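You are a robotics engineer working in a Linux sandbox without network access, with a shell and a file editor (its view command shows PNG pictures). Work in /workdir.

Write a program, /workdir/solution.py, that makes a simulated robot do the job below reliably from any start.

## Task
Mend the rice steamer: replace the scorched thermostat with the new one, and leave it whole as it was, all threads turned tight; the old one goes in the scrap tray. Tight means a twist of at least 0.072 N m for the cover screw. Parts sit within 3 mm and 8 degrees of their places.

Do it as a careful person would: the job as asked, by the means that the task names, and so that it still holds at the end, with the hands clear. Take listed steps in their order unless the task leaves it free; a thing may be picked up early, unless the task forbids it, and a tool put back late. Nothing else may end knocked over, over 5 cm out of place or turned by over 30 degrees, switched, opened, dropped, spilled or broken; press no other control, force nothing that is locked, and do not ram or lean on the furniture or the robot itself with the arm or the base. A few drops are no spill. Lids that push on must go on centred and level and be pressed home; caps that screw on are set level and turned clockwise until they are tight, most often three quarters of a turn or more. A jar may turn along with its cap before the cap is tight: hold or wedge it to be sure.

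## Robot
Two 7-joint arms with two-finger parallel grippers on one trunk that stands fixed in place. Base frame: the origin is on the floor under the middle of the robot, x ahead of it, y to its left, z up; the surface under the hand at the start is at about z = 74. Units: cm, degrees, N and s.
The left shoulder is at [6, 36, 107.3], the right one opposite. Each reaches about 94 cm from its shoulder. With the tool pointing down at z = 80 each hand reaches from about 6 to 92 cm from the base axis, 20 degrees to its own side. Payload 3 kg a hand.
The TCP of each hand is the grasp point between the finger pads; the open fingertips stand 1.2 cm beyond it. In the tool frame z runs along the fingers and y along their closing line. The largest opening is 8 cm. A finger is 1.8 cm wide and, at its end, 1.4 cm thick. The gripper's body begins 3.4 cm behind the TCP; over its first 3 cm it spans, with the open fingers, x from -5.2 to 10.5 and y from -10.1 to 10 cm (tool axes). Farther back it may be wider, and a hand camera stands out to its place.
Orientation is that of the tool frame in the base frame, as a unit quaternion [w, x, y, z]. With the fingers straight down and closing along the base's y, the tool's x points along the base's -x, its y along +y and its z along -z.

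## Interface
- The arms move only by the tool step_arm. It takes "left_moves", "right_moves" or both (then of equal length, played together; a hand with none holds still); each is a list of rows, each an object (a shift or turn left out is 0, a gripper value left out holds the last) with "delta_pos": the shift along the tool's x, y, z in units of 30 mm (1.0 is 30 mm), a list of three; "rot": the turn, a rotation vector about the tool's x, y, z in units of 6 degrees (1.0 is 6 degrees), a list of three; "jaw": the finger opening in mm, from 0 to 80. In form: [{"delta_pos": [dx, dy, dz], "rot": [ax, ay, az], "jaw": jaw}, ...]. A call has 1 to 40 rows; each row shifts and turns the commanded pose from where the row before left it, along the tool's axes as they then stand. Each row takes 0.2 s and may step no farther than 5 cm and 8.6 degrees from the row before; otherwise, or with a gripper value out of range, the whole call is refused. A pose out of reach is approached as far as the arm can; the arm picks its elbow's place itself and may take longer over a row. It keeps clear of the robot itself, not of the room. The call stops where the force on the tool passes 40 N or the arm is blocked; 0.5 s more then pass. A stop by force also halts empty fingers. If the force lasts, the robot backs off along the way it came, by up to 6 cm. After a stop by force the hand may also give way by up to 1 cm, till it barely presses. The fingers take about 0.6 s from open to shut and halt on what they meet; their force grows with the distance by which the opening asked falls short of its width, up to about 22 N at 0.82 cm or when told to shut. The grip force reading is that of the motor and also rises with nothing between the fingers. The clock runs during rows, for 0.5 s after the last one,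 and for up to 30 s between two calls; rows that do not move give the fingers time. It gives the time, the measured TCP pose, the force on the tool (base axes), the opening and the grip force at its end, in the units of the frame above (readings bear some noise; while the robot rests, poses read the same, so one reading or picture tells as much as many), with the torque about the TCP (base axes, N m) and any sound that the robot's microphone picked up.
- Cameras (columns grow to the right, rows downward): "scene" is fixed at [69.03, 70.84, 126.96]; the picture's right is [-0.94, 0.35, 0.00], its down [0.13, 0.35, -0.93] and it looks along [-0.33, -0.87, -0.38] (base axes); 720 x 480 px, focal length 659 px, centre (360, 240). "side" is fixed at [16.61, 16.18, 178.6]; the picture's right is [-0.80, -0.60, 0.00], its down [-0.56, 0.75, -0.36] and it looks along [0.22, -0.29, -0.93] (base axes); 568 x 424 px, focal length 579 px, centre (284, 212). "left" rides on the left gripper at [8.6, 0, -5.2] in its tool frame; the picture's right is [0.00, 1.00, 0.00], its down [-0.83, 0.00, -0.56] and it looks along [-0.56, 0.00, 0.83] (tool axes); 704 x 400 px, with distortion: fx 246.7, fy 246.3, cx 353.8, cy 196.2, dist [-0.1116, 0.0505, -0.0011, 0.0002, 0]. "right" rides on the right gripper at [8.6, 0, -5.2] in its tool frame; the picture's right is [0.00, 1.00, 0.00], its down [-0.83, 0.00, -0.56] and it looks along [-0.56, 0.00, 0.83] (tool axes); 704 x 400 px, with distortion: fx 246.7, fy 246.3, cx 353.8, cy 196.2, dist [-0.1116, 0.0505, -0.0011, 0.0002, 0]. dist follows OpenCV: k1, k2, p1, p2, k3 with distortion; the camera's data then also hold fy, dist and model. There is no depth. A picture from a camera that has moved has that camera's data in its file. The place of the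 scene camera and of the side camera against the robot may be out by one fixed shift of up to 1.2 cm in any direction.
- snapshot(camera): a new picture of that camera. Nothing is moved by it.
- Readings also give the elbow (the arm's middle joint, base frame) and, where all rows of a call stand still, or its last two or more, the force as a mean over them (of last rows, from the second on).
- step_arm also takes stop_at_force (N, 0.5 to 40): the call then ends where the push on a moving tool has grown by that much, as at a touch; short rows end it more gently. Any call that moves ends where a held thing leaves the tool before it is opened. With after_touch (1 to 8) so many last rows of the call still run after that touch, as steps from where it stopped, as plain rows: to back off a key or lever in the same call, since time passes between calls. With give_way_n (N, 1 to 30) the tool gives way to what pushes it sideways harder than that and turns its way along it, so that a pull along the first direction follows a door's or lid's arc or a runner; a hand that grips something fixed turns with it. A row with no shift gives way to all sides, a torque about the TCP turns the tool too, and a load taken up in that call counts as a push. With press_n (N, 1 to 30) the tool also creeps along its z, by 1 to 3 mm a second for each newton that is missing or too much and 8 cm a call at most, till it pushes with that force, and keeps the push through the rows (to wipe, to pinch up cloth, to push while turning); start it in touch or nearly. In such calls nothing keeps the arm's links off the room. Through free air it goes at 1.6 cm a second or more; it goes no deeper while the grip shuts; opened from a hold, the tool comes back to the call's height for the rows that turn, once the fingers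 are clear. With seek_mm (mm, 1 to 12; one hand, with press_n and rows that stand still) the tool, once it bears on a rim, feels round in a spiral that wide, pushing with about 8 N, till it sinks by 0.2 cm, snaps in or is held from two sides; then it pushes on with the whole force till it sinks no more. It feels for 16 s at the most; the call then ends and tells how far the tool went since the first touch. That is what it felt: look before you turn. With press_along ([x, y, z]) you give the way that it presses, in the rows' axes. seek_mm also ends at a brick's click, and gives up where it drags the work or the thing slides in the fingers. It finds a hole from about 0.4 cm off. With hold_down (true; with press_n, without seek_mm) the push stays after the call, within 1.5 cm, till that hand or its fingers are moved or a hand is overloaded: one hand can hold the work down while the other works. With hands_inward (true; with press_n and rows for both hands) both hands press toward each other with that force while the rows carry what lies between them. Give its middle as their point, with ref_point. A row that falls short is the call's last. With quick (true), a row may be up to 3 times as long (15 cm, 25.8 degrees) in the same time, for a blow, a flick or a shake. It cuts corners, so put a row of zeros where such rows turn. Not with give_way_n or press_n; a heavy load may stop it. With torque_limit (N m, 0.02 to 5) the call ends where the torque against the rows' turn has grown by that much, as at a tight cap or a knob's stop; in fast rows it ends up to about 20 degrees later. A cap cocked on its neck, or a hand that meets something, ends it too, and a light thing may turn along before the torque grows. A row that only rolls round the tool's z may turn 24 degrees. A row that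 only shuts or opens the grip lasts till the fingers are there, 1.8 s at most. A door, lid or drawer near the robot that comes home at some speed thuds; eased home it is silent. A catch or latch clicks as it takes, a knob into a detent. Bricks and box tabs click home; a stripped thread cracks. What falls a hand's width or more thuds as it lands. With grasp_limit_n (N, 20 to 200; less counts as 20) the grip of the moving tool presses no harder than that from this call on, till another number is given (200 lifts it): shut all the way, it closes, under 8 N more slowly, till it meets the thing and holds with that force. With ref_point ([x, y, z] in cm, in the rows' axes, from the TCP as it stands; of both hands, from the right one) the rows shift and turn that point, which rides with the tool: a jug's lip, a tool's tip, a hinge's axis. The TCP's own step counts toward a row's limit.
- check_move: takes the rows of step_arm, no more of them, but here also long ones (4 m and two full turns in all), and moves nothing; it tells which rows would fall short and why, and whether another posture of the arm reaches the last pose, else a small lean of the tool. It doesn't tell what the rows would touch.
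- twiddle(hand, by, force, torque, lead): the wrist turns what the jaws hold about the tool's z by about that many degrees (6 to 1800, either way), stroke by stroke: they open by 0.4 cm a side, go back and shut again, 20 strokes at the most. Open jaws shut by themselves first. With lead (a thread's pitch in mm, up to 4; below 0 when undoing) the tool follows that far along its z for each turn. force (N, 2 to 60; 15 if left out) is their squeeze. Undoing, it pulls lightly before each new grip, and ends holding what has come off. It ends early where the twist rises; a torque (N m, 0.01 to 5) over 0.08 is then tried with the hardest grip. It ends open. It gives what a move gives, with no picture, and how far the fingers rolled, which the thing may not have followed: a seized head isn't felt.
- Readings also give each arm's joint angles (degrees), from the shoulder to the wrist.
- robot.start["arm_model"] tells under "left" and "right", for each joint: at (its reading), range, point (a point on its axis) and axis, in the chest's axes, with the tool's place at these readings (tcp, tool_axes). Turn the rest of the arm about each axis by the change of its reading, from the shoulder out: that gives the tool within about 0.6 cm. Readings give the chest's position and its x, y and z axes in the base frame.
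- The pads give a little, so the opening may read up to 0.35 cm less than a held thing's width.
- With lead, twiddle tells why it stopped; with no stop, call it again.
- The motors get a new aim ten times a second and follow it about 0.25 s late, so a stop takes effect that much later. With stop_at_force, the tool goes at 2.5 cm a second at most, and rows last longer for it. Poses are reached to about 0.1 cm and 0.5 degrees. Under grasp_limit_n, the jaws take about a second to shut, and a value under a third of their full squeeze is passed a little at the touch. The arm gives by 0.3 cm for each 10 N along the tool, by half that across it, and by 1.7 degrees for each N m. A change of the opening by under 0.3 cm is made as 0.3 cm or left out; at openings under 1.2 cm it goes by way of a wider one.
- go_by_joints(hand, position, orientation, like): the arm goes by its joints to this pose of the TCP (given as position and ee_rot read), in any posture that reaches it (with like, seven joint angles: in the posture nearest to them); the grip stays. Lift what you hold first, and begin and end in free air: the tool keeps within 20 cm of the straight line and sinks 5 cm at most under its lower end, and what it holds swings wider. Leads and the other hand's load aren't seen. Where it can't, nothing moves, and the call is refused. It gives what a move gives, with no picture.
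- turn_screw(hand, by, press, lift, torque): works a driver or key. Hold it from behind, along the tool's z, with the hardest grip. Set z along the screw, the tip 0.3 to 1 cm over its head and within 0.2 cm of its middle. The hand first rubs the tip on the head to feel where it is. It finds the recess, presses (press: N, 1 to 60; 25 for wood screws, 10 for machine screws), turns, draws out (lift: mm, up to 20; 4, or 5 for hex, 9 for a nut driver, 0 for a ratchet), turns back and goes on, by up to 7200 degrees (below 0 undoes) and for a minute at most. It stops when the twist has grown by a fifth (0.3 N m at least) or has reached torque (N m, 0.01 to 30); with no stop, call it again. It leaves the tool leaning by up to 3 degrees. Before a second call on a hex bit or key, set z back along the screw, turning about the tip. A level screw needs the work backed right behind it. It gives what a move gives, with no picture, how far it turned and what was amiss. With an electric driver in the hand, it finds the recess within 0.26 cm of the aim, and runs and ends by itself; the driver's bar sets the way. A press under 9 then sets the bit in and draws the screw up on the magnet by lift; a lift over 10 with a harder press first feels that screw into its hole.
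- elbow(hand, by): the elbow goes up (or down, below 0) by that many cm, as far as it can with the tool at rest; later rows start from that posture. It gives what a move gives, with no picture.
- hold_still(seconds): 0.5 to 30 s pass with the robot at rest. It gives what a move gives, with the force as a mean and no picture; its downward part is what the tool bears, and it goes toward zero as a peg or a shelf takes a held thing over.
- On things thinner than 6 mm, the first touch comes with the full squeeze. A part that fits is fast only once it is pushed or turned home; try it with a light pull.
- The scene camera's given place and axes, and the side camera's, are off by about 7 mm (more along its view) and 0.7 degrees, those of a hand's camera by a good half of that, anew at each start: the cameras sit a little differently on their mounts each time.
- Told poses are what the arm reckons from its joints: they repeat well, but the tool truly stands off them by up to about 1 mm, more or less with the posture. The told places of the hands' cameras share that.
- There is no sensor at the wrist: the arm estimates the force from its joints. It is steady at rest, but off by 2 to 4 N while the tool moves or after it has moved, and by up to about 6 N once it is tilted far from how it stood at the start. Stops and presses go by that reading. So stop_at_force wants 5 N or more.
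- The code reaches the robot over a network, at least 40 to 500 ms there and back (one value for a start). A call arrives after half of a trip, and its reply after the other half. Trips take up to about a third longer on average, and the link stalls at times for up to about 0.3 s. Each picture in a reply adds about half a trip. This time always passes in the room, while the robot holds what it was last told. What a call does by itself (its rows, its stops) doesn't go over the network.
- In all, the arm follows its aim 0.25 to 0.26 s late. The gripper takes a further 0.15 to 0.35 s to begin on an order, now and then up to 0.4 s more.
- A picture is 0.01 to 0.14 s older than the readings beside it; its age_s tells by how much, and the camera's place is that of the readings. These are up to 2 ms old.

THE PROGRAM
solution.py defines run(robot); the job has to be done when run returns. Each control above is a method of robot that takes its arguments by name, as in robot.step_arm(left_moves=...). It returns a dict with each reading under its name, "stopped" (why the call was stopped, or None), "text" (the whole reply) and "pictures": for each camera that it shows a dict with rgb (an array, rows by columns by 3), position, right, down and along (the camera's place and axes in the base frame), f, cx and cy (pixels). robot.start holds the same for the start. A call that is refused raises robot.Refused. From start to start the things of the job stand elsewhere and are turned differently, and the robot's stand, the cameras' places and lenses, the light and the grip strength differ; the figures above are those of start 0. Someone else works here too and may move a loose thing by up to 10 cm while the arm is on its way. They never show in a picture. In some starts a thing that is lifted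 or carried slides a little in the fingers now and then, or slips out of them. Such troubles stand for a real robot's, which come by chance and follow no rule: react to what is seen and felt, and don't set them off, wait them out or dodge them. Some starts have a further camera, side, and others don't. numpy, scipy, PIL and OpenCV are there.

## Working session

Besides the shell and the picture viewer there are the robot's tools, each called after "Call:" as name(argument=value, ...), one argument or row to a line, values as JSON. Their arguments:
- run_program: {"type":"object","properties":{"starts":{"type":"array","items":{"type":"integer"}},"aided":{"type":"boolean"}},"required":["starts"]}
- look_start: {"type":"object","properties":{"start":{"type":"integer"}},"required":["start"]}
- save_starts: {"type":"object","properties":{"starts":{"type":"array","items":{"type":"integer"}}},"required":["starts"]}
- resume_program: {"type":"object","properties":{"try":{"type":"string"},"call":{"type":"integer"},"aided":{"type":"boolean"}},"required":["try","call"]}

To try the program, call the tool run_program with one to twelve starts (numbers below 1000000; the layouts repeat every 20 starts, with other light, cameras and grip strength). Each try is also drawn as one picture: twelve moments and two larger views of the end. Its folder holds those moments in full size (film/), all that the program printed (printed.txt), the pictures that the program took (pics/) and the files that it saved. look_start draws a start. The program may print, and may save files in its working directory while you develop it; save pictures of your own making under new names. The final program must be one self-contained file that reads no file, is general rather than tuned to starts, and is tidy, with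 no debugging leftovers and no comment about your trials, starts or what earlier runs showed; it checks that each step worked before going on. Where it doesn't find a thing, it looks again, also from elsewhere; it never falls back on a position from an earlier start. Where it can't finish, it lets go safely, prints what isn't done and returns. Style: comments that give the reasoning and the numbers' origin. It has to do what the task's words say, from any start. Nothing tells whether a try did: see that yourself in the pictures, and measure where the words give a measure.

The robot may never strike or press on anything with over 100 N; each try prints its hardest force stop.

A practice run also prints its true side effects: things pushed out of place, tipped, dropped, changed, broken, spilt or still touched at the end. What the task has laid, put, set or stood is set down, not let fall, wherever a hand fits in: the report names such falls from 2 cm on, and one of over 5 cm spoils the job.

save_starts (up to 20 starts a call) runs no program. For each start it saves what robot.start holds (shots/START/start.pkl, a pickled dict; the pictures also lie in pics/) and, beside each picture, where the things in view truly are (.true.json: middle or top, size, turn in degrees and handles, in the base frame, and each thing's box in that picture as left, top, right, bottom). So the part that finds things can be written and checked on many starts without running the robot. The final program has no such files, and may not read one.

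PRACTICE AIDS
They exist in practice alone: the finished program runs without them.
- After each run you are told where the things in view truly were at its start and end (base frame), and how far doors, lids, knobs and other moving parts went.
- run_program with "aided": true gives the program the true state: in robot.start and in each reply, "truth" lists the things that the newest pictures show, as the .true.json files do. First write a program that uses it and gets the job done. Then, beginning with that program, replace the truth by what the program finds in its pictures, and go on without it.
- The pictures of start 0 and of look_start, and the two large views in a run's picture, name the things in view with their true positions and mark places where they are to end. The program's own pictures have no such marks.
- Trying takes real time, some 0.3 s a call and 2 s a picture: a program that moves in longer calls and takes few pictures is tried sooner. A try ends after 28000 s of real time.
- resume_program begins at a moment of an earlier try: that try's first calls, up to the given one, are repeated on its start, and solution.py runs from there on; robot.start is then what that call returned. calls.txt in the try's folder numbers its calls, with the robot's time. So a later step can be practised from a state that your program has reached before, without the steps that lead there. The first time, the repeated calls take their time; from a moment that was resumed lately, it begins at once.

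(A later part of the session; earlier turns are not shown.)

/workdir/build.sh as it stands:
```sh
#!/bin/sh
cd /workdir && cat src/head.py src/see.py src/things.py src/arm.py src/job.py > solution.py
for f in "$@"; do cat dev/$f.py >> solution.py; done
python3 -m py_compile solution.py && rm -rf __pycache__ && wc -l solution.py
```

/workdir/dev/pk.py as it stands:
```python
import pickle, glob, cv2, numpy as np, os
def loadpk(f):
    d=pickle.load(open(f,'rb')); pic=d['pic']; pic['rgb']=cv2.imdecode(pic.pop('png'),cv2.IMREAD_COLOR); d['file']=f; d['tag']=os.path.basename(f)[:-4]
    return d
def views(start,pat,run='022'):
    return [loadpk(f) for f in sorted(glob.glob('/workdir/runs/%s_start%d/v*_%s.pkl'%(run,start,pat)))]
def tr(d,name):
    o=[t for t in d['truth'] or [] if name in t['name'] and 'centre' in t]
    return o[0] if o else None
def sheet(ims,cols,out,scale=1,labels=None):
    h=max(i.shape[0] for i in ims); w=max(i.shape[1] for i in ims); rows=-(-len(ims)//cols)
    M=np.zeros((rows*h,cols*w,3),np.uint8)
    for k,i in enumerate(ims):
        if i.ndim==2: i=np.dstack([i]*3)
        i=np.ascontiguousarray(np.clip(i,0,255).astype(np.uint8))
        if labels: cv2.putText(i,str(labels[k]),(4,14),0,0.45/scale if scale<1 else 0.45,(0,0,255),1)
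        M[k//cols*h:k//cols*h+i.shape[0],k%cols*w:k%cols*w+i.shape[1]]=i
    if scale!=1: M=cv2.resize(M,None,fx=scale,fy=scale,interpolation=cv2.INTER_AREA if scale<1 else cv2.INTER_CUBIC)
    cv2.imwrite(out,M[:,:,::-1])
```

```bash
cd /workdir && sed -n '331,$p' src/job.py
```

```text
        return raised(pose(carry(self.cover.T, point), down(self.left.yaw)) @ pose(-tip), height)

    def gauge_driver(self, place):
        """Measures the driver in the left hand. Its black tip shows only against the light
        board, and how far it sticks out is felt on the cover, next to the screw."""
        left = self.left
        left.travel(pose(self.site + (-3, 14, HIGH), DOWN), height=HIGH)
        view = left.look()
        T, support = refit(view, moved(DRIVER, left.hold), view.tool, (0.4, 0.1, 0.4, 1, 8, 0))
        left.hold = inv(view.tool) @ T @ left.hold
        if support < 0.5 or lean(left.hold[:3, 0]) > 6.0 or left.prised:
            self.return_driver()
            raise Mishap("the screwdriver sits askew in the fingers")
        self.find(left, self.cover)
        self.cover.T = self.resting(self.cover)
        left.travel(self.over_screw(0.8 * place, left.hold[:3, 3], 1.5), height=HIGH)
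        if not left.touch(raised(left.T, -2.5)):
            raise Mishap("the screwdriver's tip did not meet the cover")
        left.hold[2, 3] = left.p[2] - self.cover.p[2]
        left.hold = inv(view.tool) @ fit([view], DRIVER, view.tool @ left.hold, (0, 0.3, 0.3, 0, 3, 3))[0]
        left.move(self.over_screw(0.8 * place, left.hold[:3, 3], 1.3))
        left.move(self.over_screw(place, left.hold[:3, 3], 1.3))

    def set_tip(self, screw, shift):
        """Presses the tip on the screw, aiming by one picture of both the driver and the cover:
        the one settles in the fingers and the other creeps with the steamer. Returns the tip."""
        left, view = self.left, self.left.look()
        T, held, _ = fit([view], DRIVER, view.tool @ left.hold, (0, 0.1, 0.1, 0, 1, 1), 5.0)
        view.hide(DRIVER, T)
        cover, seen = refit(view, COVER, self.cover.T, LEVEL)
        if min(held, seen) < 0.4 or left.prised:
            left.move(raised(left.T, 2.0))
            raise Mishap("the screwdriver or the cover has shifted")
        self.cover.T, tip = cover, carry(inv(view.tool), T[:3, 3])
        goal = self.over_screw(screw.place + shift, tip, screw.level + 0.55)
        left.move(goal)
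        left.settle(goal, 1)
        left.play([{}] * 5, press_n=screw.press)
        return tip

    def level(self, screw, tip):
        """The pressed tip's height over the cover."""
        level = carry(self.left.T, tip)[2] - self.cover.p[2]
        if level < 0.05 and screw.level > 0.25:
            self.left.move(raised(self.left.T, 2.0))
            raise Mishap("the tip has slid off the screw")
        return level

    def enter(self, screw):
        """Finds the mouth of the cross, where the tip stands 0.1 cm over its level. The mouth is
        0.2 cm in radius and the aim may be out by as much. A tip that misses stands on the head,
        0.3 cm over its level, and is tried again all round."""
        for shift in (screw.shift, *drum(0.2, 0.0, sides=6)[[0, 3, 1, 4, 2, 5]]):
            tip = self.set_tip(screw, shift)
            if self.level(screw, tip) < screw.level + 0.2:
                screw.shift = (screw.shift + shift) / 2
                return tip
            self.left.move(raised(self.left.T, 0.7))
        return self.set_tip(screw, screw.shift)

    def stroke(self, screw, sense, limit):
        """Three quarters of a turn; sense 1 tightens. The wrist winds back by whole quarters, so
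        that the tip meets the cross in step, and the first quarter is slow, to let it drop in.
        The driver can swing between the pads, so the hand first moves over till it is upright.
        Returns the tip, and whether the twist passed the limit."""
        left = self.left
        back = 90.0 * ((abs(left.roll_room()[sense < 0]) + 5.0) // 90.0)
        left.play(left.roll_rows(-sense * back) + STILL)
        tip = self.enter(screw)
        rest = min(abs(left.roll_room()[sense > 0]), 273.0) - 90.0
        rows = [{"delta_pos": [tip[0] / 6, 0, 0]}] * 2
        rows += left.roll_rows(sense * 90.0, 9.1) + left.roll_rows(sense * rest, 17.0)
        tip[0] = 0.0
        stopped = left.play(rows, press_n=screw.press, torque_limit=limit, ref_point=tip.tolist())
        # A stroke lifts the head by 0.06 cm; much more means that the tip has ridden out.
        screw.level = min(self.level(screw, tip), screw.level + 0.1)
        return tip, stopped

    def draw_out(self, sense):
        """Eases the tip off the flanks, where it would cling, and lifts it by 1 cm."""
        self.left.play(self.left.roll_rows(-sense * 3.0) + [{}, {"delta_pos": [0, 0, -1 / 3]}])

    def begin_screw(self, screw, sense):
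        self.fetch_driver()
        self.gauge_driver(screw.place)
        screw.shift = np.zeros(3)
        self.left.play(self.left.roll_rows(self.left.roll_room()[sense < 0]))

    def undo(self, screw, strokes=9):
        """The thread is under six turns long, or eight strokes; the ninth is to spare. A screw
        that binds at the thread's very start is not forced, but run in a little and out again."""
        self.begin_screw(screw, -1)
        for _ in range(15):
            _, stopped = self.stroke(screw, -1, 0.45)
            self.draw_out(-1)
            risen = screw.level > FREE - 0.14
            if not stopped:
                screw.strokes += 1
            elif risen:
                self.stroke(screw, 1, 0.35)
                self.draw_out(1)
                screw.strokes = min(screw.strokes - 1, strokes - 2)
            if risen and screw.strokes >= strokes:
                break

    def twist(self, **pressing):
        """The twist reading after a small step clockwise."""
        self.left.play(self.left.roll_rows(6.0) + STILL, **pressing)
        return self.left.read("torque")[2]

    def feels_tight(self, tip):
        """Turns on in small steps till the twist reads 0.4 N m, and draws out. That is short of
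        the 0.7 at which the steamer turns along. The reading strays by up to 0.35 with the
        posture, so the last steps are repeated in the air: the difference must be twice 0.072."""
        left, gap, twists = self.left, self.left.gap, [0.0] * 3
        for _ in range(15):
            twists = twists[1:] + [self.twist(press_n=8.0, ref_point=tip.tolist())]
            # A weak grip gives first: the square handle then begins to prise the fingers open.
            yielded, risen = left.gap > gap + 0.08, np.mean(twists) > 0.4
            if yielded or risen or left.roll_room()[1] < 0:
                break
        self.draw_out(1)
        if yielded or not risen:
            return yielded
        left.play(left.roll_rows(-15.0))
        return np.mean(twists) - np.mean([self.twist() for _ in range(3)]) > 2 * 0.072

    def tighten(self, screw):
        self.begin_screw(screw, 1)
        for _ in range(16):
            tip, stopped = self.stroke(screw, 1, 0.35)
            if not stopped:
                self.draw_out(1)
            elif self.feels_tight(tip):
                if screw.level < HOME + 0.17:
                    return
                self.undo(screw, screw.strokes + 3)
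                raise Mishap("a screw binds before it is home")
        raise Mishap("a screw does not come tight")

    # ------------------------------------------------------------ the steps
    def find_steamer(self):
        self.left.park()
        self.right.travel(pose((43, -6, 35), SLANT), height=HIGH)
        self.cover.T = pose((52, 5, RIM + 0.3))  # the search starts in the middle of the hands' reach
        self.find(self.right, self.cover, 25.0)
        self.steamer.T = self.cover.T @ inv(self.cover.seat)

    def calibrate(self, arm):
        """Feels the height of the cover's knob, then finds how the hand's camera truly sits: only
        the right mount makes views of the cover from all sides agree."""
        self.make_way(arm)
        arm.jaws(0.0)
        self.cover.T = self.resting(self.cover)
        knob = RIM + 0.3 + KNOB + 1.1  # the fingertips reach 1.2 past the TCP, and give a little
        goal = self.hover(arm, self.cover, lambda: pose(at(self.cover.p, knob), DOWN))
        if not arm.touch(raised(goal, -3.0)):
            raise Mishap("the fingers did not meet the cover's knob")
        arm.floor += arm.p[2] - knob
        sign, views = 1 if arm is self.right else -1, []
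        for yaw, z, aside in ((0, 22, 0), (0, 28, -9), (90, 28, 8), (90, 22, 0), (180, 22, 0), (180, 28, 9)):
            arm.travel(pose(at(self.cover.p, z), down(sign * yaw)) @ pose((0, sign * aside, 0)), 8.0)
            views.append(arm.look())
        T = self.resting(self.cover)
        for reach in (40.0, 25.0, 12.0):  # a mount 1 cm out puts opposite views 40 px apart
            T = fit(views, COVER[:1], T, (1, 1, 0, 0, 0, 0), reach, [0.5] * 6)[0]
        T, support, mount = fit(views, COVER, T, (1, 1, 0, 0, 0, 3), 4.0, [0.5] * 6)
        arm.travel(pose(at(self.cover.p, HIGH), DOWN))
        if support < 0.6:
            raise Mishap("the views of the cover do not agree")
        self.cover.T, self.steamer.T, arm.mount = T, T @ inv(self.cover.seat), mount

    def survey(self, arm, *things):
        """Finds the things on the arm's own half of the board."""
        self.site = at(self.steamer.p, 0)
        half = self.site + (-3, 20 if arm is self.left else -20, 0)
        arm.overlook(half)
        for thing in things:
            thing.T = pose(half) @ thing.rest
            self.find(arm, thing, 20.0)

    def find_leaflet(self):
        """Unless it is seen farther off, the hands keep clear of all that is behind the board."""
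        self.leaflet.T, nearest = (pose(self.site + (x, -26, 0)) for x in (20, 16))
        if not self.spot(self.right, self.leaflet, 12.0) or self.leaflet.p[0] < nearest[0, 3]:
            self.leaflet.T = nearest

    def take_off_cover(self):
        try:
            self.pick(self.left, self.cover)
        except Stuck:
            for screw in self.screws:
                persist(self.undo, screw, screw.strokes + 3)
            persist(self.return_driver)
            raise
        if self.cover.p[2] > RIM:
            self.steamer.T = self.resting(self.cover) @ inv(self.cover.seat)
        self.set_aside(self.left)
        self.find(self.left, self.cover)
        for thing in (self.lever, self.spring, self.old):
            thing.T = self.steamer.T @ thing.seat

    def take_out_lever(self):
        self.pick(self.right, self.lever)
        self.set_aside(self.right)
        self.find(self.right, self.lever)

    def pick_spring(self):
        """The spring is carried over the cover, so after a fall it is looked for there first."""
        left, spring, stray = self.left, self.spring, self.stray
        if not left.load and self.fallen(spring):
            self.make_way(left)
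            stray.T = pose(self.cover.p)
            if self.seek(left, stray, 8.5):
                self.pick(left, stray)
                left.load = spring
        self.pick(left, spring)

    def take_out_spring(self):
        """The left hand keeps the spring while the right one swaps the thermostats."""
        self.pick_spring()
        self.left.park()

    def scrap_old(self):
        right, old = self.right, self.old
        if self.fallen(old):  # if it has landed on its side, it goes into the tray like that
            self.upright.T, self.toppled.T = old.T, self.resting(old)
            right.overlook(old.p)
            old = self.old = self.toppled if self.spot(right, self.toppled, 20.0) else self.upright
        self.pick(right, old)
        goal = self.hover(right, self.tray, lambda: self.roomiest(
            [T @ inv(right.hold) for T in spins(self.tray.T @ old.rest, ROUND)], old))
        self.set_down(right, goal)
        self.find(right, old)
        self.find(right, self.tray)
        if norm((old.p - self.tray.p)[:2]) > 4.6:  # on the tray's wall it would be 5.1 or more
            raise Mishap("the old thermostat is not in the tray")

    def put_in(self, thing):
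        right = self.right
        self.pick(right, thing)
        self.hover(right, self.steamer, lambda: self.seat_goal(thing, right.hold))
        if thing is self.lever:
            self.check_hold(right, 0.3)
        self.seat(right)

    def put_back_spring(self):
        left, spring = self.left, self.spring
        self.pick_spring()
        self.hover(left, self.steamer, lambda: self.seat_goal(spring, left.hold))
        self.feel_in(left)
        left.release(3.0)
        # A second pinch, across the first, centres it round the collar and shows that it stands.
        spring.T = self.steamer.T @ spring.seat
        goal = spring.T @ pose(R=turn("z", -90)) @ BY_COILS.tool
        left.travel(raised(goal, HOVER))
        left.grasp(spring, BY_COILS, goal)
        left.release(HOVER)

    def put_back_cover(self):
        """The cover hides the steamer from the hand that carries it, so that is measured first."""
        left, cover = self.left, self.cover
        if left.load is not cover:
            self.hover(left, self.steamer, lambda: self.steamer.T @ cover.seat @ BY_KNOB.tool)
            self.pick(left, cover)
        left.travel(raised(self.seat_goal(cover, left.hold), HOVER))
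        self.check_hold(left, 0.0)
        self.seat(left)
        for screw in self.screws:
            screw.level = FREE

    def clear(self, arm):
        """Puts down whatever is still held, and takes the hand away."""
        if arm.load is self.driver and arm is self.left:
            self.hand_over(self.left, self.right, BY_SHAFT)
        elif arm.load:
            self.set_aside(arm)
        arm.park()


def run(robot):
    job = Job(robot)
    steps = [("find the steamer", job.find_steamer),
             ("gauge the left camera", job.calibrate, job.left),
             ("find the cover's rest", job.survey, job.left, job.battens),
             ("gauge the right camera", job.calibrate, job.right),
             ("find the tool and the parts", job.survey, job.right, job.driver, job.tray, job.new),
             ("find the leaflet", job.find_leaflet),
             ("undo the first screw", job.undo, job.screws[0]),
             ("undo the second screw", job.undo, job.screws[1]),
             ("lay the screwdriver down", job.return_driver),
             ("take off the cover", job.take_off_cover),
             ("take out the lever", job.take_out_lever),
             ("take out the spring", job.take_out_spring),
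             ("put the old thermostat in the tray", job.scrap_old),
             ("seat the new thermostat", job.put_in, job.new),
             ("put back the spring", job.put_back_spring),
             ("put back the lever", job.put_in, job.lever),
             ("put back the cover", job.put_back_cover),
             ("tighten the first screw", job.tighten, job.screws[0]),
             ("tighten the second screw", job.tighten, job.screws[1]),
             ("put back the screwdriver", job.return_driver)]
    try:
        while steps:
            persist(*steps[0][1:])
            steps.pop(0)
        print("The steamer is mended.")
    except (Trouble, robot.Refused) as trouble:
        print(f"Stopped: {trouble}. Not done: {'; '.join(step[0] for step in steps)}.")
    for arm in (job.left, job.right):
        try:
            persist(job.clear, arm)
        except (Trouble, robot.Refused) as trouble:
            print(f"The {arm.side} hand is not clear: {trouble}.")
```

```bash
cd /workdir && ./build.sh && cp -r src src_056 && ls -d */ | head -50 && cat dev/hooks.py && cat dev/mkstate.py && cat dev/e2.py | head -70
```

```text
1297 solution.py
dev/
pics/
runs/
shots/
src/
src_033/
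src_038/
src_040/
src_049/
src_056/
start0/


# ======== development hooks: logging only ========
import pickle, sys, time, traceback, builtins
np.set_printoptions(precision=2, suppress=True, linewidth=250)
_log = open('log.txt', 'w'); _S = {'t': 0, 'n': 0, 'truth': {}, 'tag': '', 'job': None, 'elbow': 99}
def L(*a):
    builtins.print('%5.0f' % _S['t'], *a, file=_log); _log.flush()
def print(*a):
    L('PRINT', *a); builtins.print(*a)
KEYS = {'steamer': 'upturned', 'cover': 'bottom cover', 'lever': 'lever', 'spring': 'spring', 'old thermostat': 'scorched', 'new thermostat': 'new th', 'screwdriver': 'driver', 'scrap tray': 'scrap tray'}
def _note(r):
    if 'time_s' in r: _S['t'] = r['time_s']
    _S['now'] = [t for t in r.get('truth') or [] if 'centre' in t]
def _tr(key): return [t for t in _S.get('now', []) if key in t['name']]
def _show(*keys): return ' ; '.join('%s %s y%s t%s' % (k[:6], t['centre'], t['yaw'], t['tilt']) for k in keys for t in _tr(k))
def _P(T): return '%s y%.1f l%.1f' % (T[:3, 3], heading(T[:3, 0]), lean(T[:3, 2]))
def _who():
    return '/'.join([f.name for f in traceback.extract_stack()[:-2] if not f.name.startswith(('_', '<')) and f.name not in ('persist', 'run', 'go', 'play', 'look', 'refit')][-3:])
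def _extra(r):
    x = [l for l in r['text'].split('\n') if l and not l.startswith(('time_s', 'left', 'right', 'chest', 'stopped', 'Stopped', 'truth', 'head pan', 'stops so far'))]
    return 'EXTRA ' + ' / '.join(x)[:300] if x else ''
_play = Arm.play
def _play2(self, rows, **o):
    try: return _play(self, rows, **o)
    finally:
        r = self.reply; _note(r); e = self.read('elbow')[0]; _S['elbow'] = min(_S['elbow'], e)
        keys = [KEYS[self.load.name]] if self.load and self.load.name != 'screwdriver' else ['screw'] if 'press_n' in o else []
        L('   ', self.side[0], _who(), 'n%d' % len(rows), self.p, 'y%.1f' % self.yaw, 'F', self.read('wrist_force'), 'Tz', self.read('torque')[2], 'gap', self.gap, 'J%s' % np.round(self.read('joint angles')[[0, 1, 2]]).astype(int), 'J7', self.read('joint angles')[6], 'E%s' % np.round(self.read('elbow')).astype(int), ('LEANT ' + r['text'].split('leant')[1][:40].replace('\n', ' ')) if 'leant' in r['text'] else '', _show(*keys), ('STOP ' + r['stopped'][8:16] + r['stopped'].split(':', 1)[-1][:70]) if r['stopped'] else '', _extra(r))
Arm.play = _play2
def _look(self):
    r = self.robot.snapshot(camera=self.side); _note(r); picture = r['pictures'][self.side]
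    v = View(picture, self.lens_pose(picture) @ inv(self.seat), self.seat, self.mount, self.gap)
    _S['n'] += 1; pic = dict(picture); pic['png'] = cv2.imencode('.png', pic.pop('rgb'))[1]; job = _S['job']
    tag = 'v%03d_%s_%s_%s' % (_S['n'], self.side[0], _S['tag'], _who().split('/')[-1])
    pickle.dump({'pic': pic, 'side': self.side, 'tool': v.tool, 'seat': self.seat, 'mount': self.mount, 'gap': self.gap, 'floor': self.floor, 'hold': self.hold, 'load': self.load and self.load.name, 'truth': r.get('truth'),
                 'things': {k: t.T for k, t in vars(job).items() if isinstance(t, Thing)}}, open(tag + '.pkl', 'wb'))
    L('   LOOK', tag, 'drift %.3f' % norm(v.tool[:3, 3] - self.p))
    return v
Arm.look = _look
_unwind = Arm.unwind
def _unwind2(self):
    q = self.read('joint angles'); _unwind(self)
    if norm(q - self.read('joint angles')) > 0.5: _note(self.reply); L('   UNWIND', self.side, q, self.read('joint angles'), self.p, self.reply['stopped'])
Arm.unwind = _unwind2
_fit = fit
def fit(views, shape, T, give, *a):
    out = _fit(views, shape, T, give, *a); w = _who()
    if 'spot' not in w: L('   FIT', w, _P(out[0]), 'q %.2f' % out[1], 'd', (inv(T) @ out[0])[:3, 3], rotvec((inv(T) @ out[0])[:3, :3]), out[2] if len(views) > 1 else '')
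    else: _S.setdefault('qs', []).append(round(float(out[1]), 2))
    return out
_spot = Job.spot
def _spot2(self, arm, thing, radius):
    T0 = thing.T; _S['qs'] = []; t = time.process_time(); ok = _spot(self, arm, thing, radius)
    L('  SPOT' if ok else '  MISS', thing.name, _P(thing.T), 'moved %.2f' % norm(thing.p - T0[:3, 3]), _S['qs'], '%.1fs' % (time.process_time() - t), _show(KEYS.get(thing.name, '?')))
    return ok
Job.spot = _spot2
_aim = Job.set_tip
def _aim2(self, screw, shift):
    tip = _aim(self, screw, shift); L('  AIM tip', tip, 'screw', carry(self.cover.T, screw.place), 'shift', shift[:2], 'cover yaw %.1f' % heading(self.cover.T[:3, 0])); return tip
Job.set_tip = _aim2
_depth = Job.level
def _depth2(self, screw, tip):
    d = _depth(self, screw, tip); L('  ENTER' if 'enter' in _who() else '  DEPTH', 'was %.2f now %.2f' % (screw.level, d)); return d
Job.level = _depth2
_persist = persist
def persist(step, *args):
    _S['job'] = step.__self__; _S['tag'] = step.__name__.replace('_', '-')
    L('STEP', step.__name__, [getattr(a, 'name', getattr(a, 'side', getattr(a, 'place', a))) for a in args], 'floors', step.__self__.left.floor, step.__self__.right.floor)
    return _persist(step, *args)
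_run = run
def run(robot):
    _note(robot.start)
    try: _run(robot)
    except Exception:
        L(traceback.format_exc()); builtins.print(traceback.format_exc()[-900:])
    L('END elbow', _S['elbow'])
# usage: mkstate.py RUN START PKLPREFIX  -> dev/st.py (restores the job's state for a resumed try)
import sys,glob,pickle,numpy as np
run,s,pre=sys.argv[1],int(sys.argv[2]),sys.argv[3]
F=sorted(glob.glob('/workdir/runs/%s_start%d/v*.pkl'%(run,s))); k=[i for i,f in enumerate(F) if '/'+pre in f][0]
D=[pickle.load(open(f,'rb')) for f in F[:k+1]]
arms={}
for d in D: arms[d['side']]={a:(d[a].tolist() if isinstance(d[a],np.ndarray) else d[a] if d[a] is None or isinstance(d[a],str) else float(d[a])) for a in('seat','mount','floor','hold','load')}
things={k:(None if T is None else T.tolist()) for k,T in D[-1]['things'].items()}
site=[d['things']['steamer'] for d in D if 'survey' in str(F[D.index(d)] if 0 else '') or d['things']['steamer'] is not None][0][:3,3].tolist()
model=pickle.load(open('/workdir/shots/%d/start.pkl'%(s%20),'rb'))['arm_model']
open('/workdir/dev/st.py','w').write('''
_ST=%r
def _init(self, robot, side):
    self.robot, self.side, self.reply = robot, side, robot.start
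    model = _ST['model'][side]
    self.wrist_range = np.array(model["range"][6], float) + [12, -12]
    self.wrist_sense = np.sign(np.dot(model["axis"][6], model["tool_axes"][2]))
    self.shoulder = np.array(model["point"][0][:2])
    a=_ST['arms'][side]; self.floor=a['floor']; self.seat=np.array(a['seat']); self.mount=np.array(a['mount'])
    self.load = self.held_by = None; self.hold=None if a['hold'] is None else np.array(a['hold'])
Arm.__init__=_init
def restore(robot, other_load=False):
    job=Job(robot); _S['job']=job
    for k,T in _ST['things'].items(): getattr(job,k).T=None if T is None else np.array(T)
    job.site=at(_ST['site'],0)
    for arm in (job.left,job.right):
        arm.reply=robot.step_arm(**{arm.side+'_moves':[{}]})
        n=_ST['arms'][arm.side]['load']
        if n and (arm.side==_ST['last'] or other_load):
            arm.load=[t for t in vars(job).values() if isinstance(t,Thing) and t.name==n][0]
            arm.held_by=BY_HANDLE if n=='screwdriver' and arm.side=='left' else arm.load.grips[0]
    return job
'''%dict(arms=arms,things=things,site=site,model=model,last=D[-1]['side']))
import sys; sys.path.insert(0,'/workdir/dev')
from pk import *
for f in ('head','see','things','arm','job'): exec(open('/workdir/src/%s.py'%f).read())
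np.set_printoptions(precision=2,suppress=True,linewidth=200)
def get(run,s,pat):
    D=[loadpk(f) for f in sorted(glob.glob('/workdir/runs/%s_start%d/%s.pkl'%(run,s,pat)))]
    for d in D: d['v']=View(d['pic'],d['tool'],d['seat'],d['mount'],d['gap'])
    return D
def draw(v,thing,T,scale=2,crop=None,reach=2.5,mask=False,centre=None):
    im=cv2.resize(np.clip(v.rgb,0,255).astype(np.uint8),None,fx=scale,fy=scale,interpolation=cv2.INTER_CUBIC)
    if mask:
        m=cv2.resize(v.clear,None,fx=scale,fy=scale,interpolation=cv2.INTER_NEAREST); im[m==0]=im[m==0]*[1,0.6,1]
    P=np.zeros((0,2))
    if thing is not None:
        pts,n,uv,trust,w=v.edges(thing,T,reach); P=v.pixels(carry(T,pts)) if len(pts) else P
        for a,b,t in zip(P,uv,trust):
            ok=t>0.5 and np.linalg.norm(a-b)<1
            q=np.round((a+0.5)*scale-0.5).astype(int); cv2.circle(im,tuple(map(int,q)),1 if scale>2 else 0,(0,255,255) if ok else (255,0,255),-1)
    if crop:
        c=(v.pixels(centre) if centre is not None else v.pixels(T[:3,3]) if not len(P) else (P.min(0)+P.max(0))/2)*scale; w,h=crop
        im=cv2.getRectSubPix(im,(int(w*scale),int(h*scale)),(float(round(c[0])),float(round(c[1]))))
    return im
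def top(v,c,half,cell,grid=1):
    g,im,ok=v.from_above(np.array(c,float),half,cell); im=np.clip(im,0,255).astype(np.uint8)[::-1].copy(); n=im.shape[0]
    if grid:
        for x in np.arange(-int(half/grid)*grid,half,grid):
            for y in np.arange(-int(half/grid)*grid,half,grid):
                cv2.circle(im,(int(round((x+half)/cell)),n-1-int(round((y+half)/cell))),2 if abs(x)<1e-6 or abs(y)<1e-6 else 1,(0,255,255),-1)
    return im
import pickle
MOUNTS=pickle.load(open('/workdir/dev/mounts.pkl','rb'))
def old(s,pat,floor=75.2):
    D=views(s,pat,'022')
    for d in D:
        pic=d['pic']; tool=pose(d['p']-floor*UP,d['R']); lens=pose(pic['position']-floor*UP,np.column_stack([pic[k] for k in('right','down','along')]))
        d['tool']=tool; d['seat']=inv(tool)@lens; d['mount']=np.array(MOUNTS[s,d['side'][0]][0]); d['v']=View(pic,tool,d['seat'],d['mount'],d['gap'])
    return D
```

```bash
cd /workdir && ls tries 2>/dev/null | wc -l; for f in $(ls -d */0[3-5]*_start*/printed.txt 2>/dev/null); do n=$(grep -c "slipped" $f); if [ "$n" != "0" ]; then echo "$(dirname $f | xargs basename): $(grep -E 'slipped' $f | sed 's/Trying again: the //; s/ slipped out of the fingers.//' | tr '\n' ',' | cut -c1-80) => $(grep -E 'mended|Stopped' $f | cut -c1-70)"; fi; done
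```

```text
0
031_start122: cover, => The steamer is mended.
031_start131: screwdriver,lever, => The steamer is mended.
033_start133: lever, => The steamer is mended.
033_start135: old thermostat, => The steamer is mended.
033_start138: lever, => The steamer is mended.
033_start146: lever,old thermostat,new thermostat, => Stopped: the right hand was stopped on its way. Not done: seat the new
038_start146: screwdriver, => Stopped: the screwdriver cannot be found. Not done: undo the first scr
041_start146: screwdriver, => The steamer is mended.
041_start162: old thermostat, => Stopped: the fingers did not close on the old thermostat. Not done: pu
049_start176: spring, => Stopped: the spring cannot be found. Not done: put back the spring; pu
049_start180: lever, => The steamer is mended.
049_start181: cover, => Stopped: the cover cannot be found. Not done: take off the cover; take
049_start183: screwdriver, => Stopped: there is no room for a hand at the screwdriver. Not done: und
054_start183: screwdriver, => 
055_start184: lever, => The steamer is mended.
055_start188: old thermostat,new thermostat,new thermostat, => The steamer is mended.
055_start189: spring, => Stopped: the spring cannot be found. Not done: take out the spring; pu
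056_start198: new thermostat, => Stopped: the new thermostat cannot be found. Not done: seat the new th
056_start199: screwdriver,cover, => Stopped: the cover cannot be found. Not done: take off the cover; take
056_start206: spring, => Stopped: there is no room for a hand at the spring. Not done: take out
```

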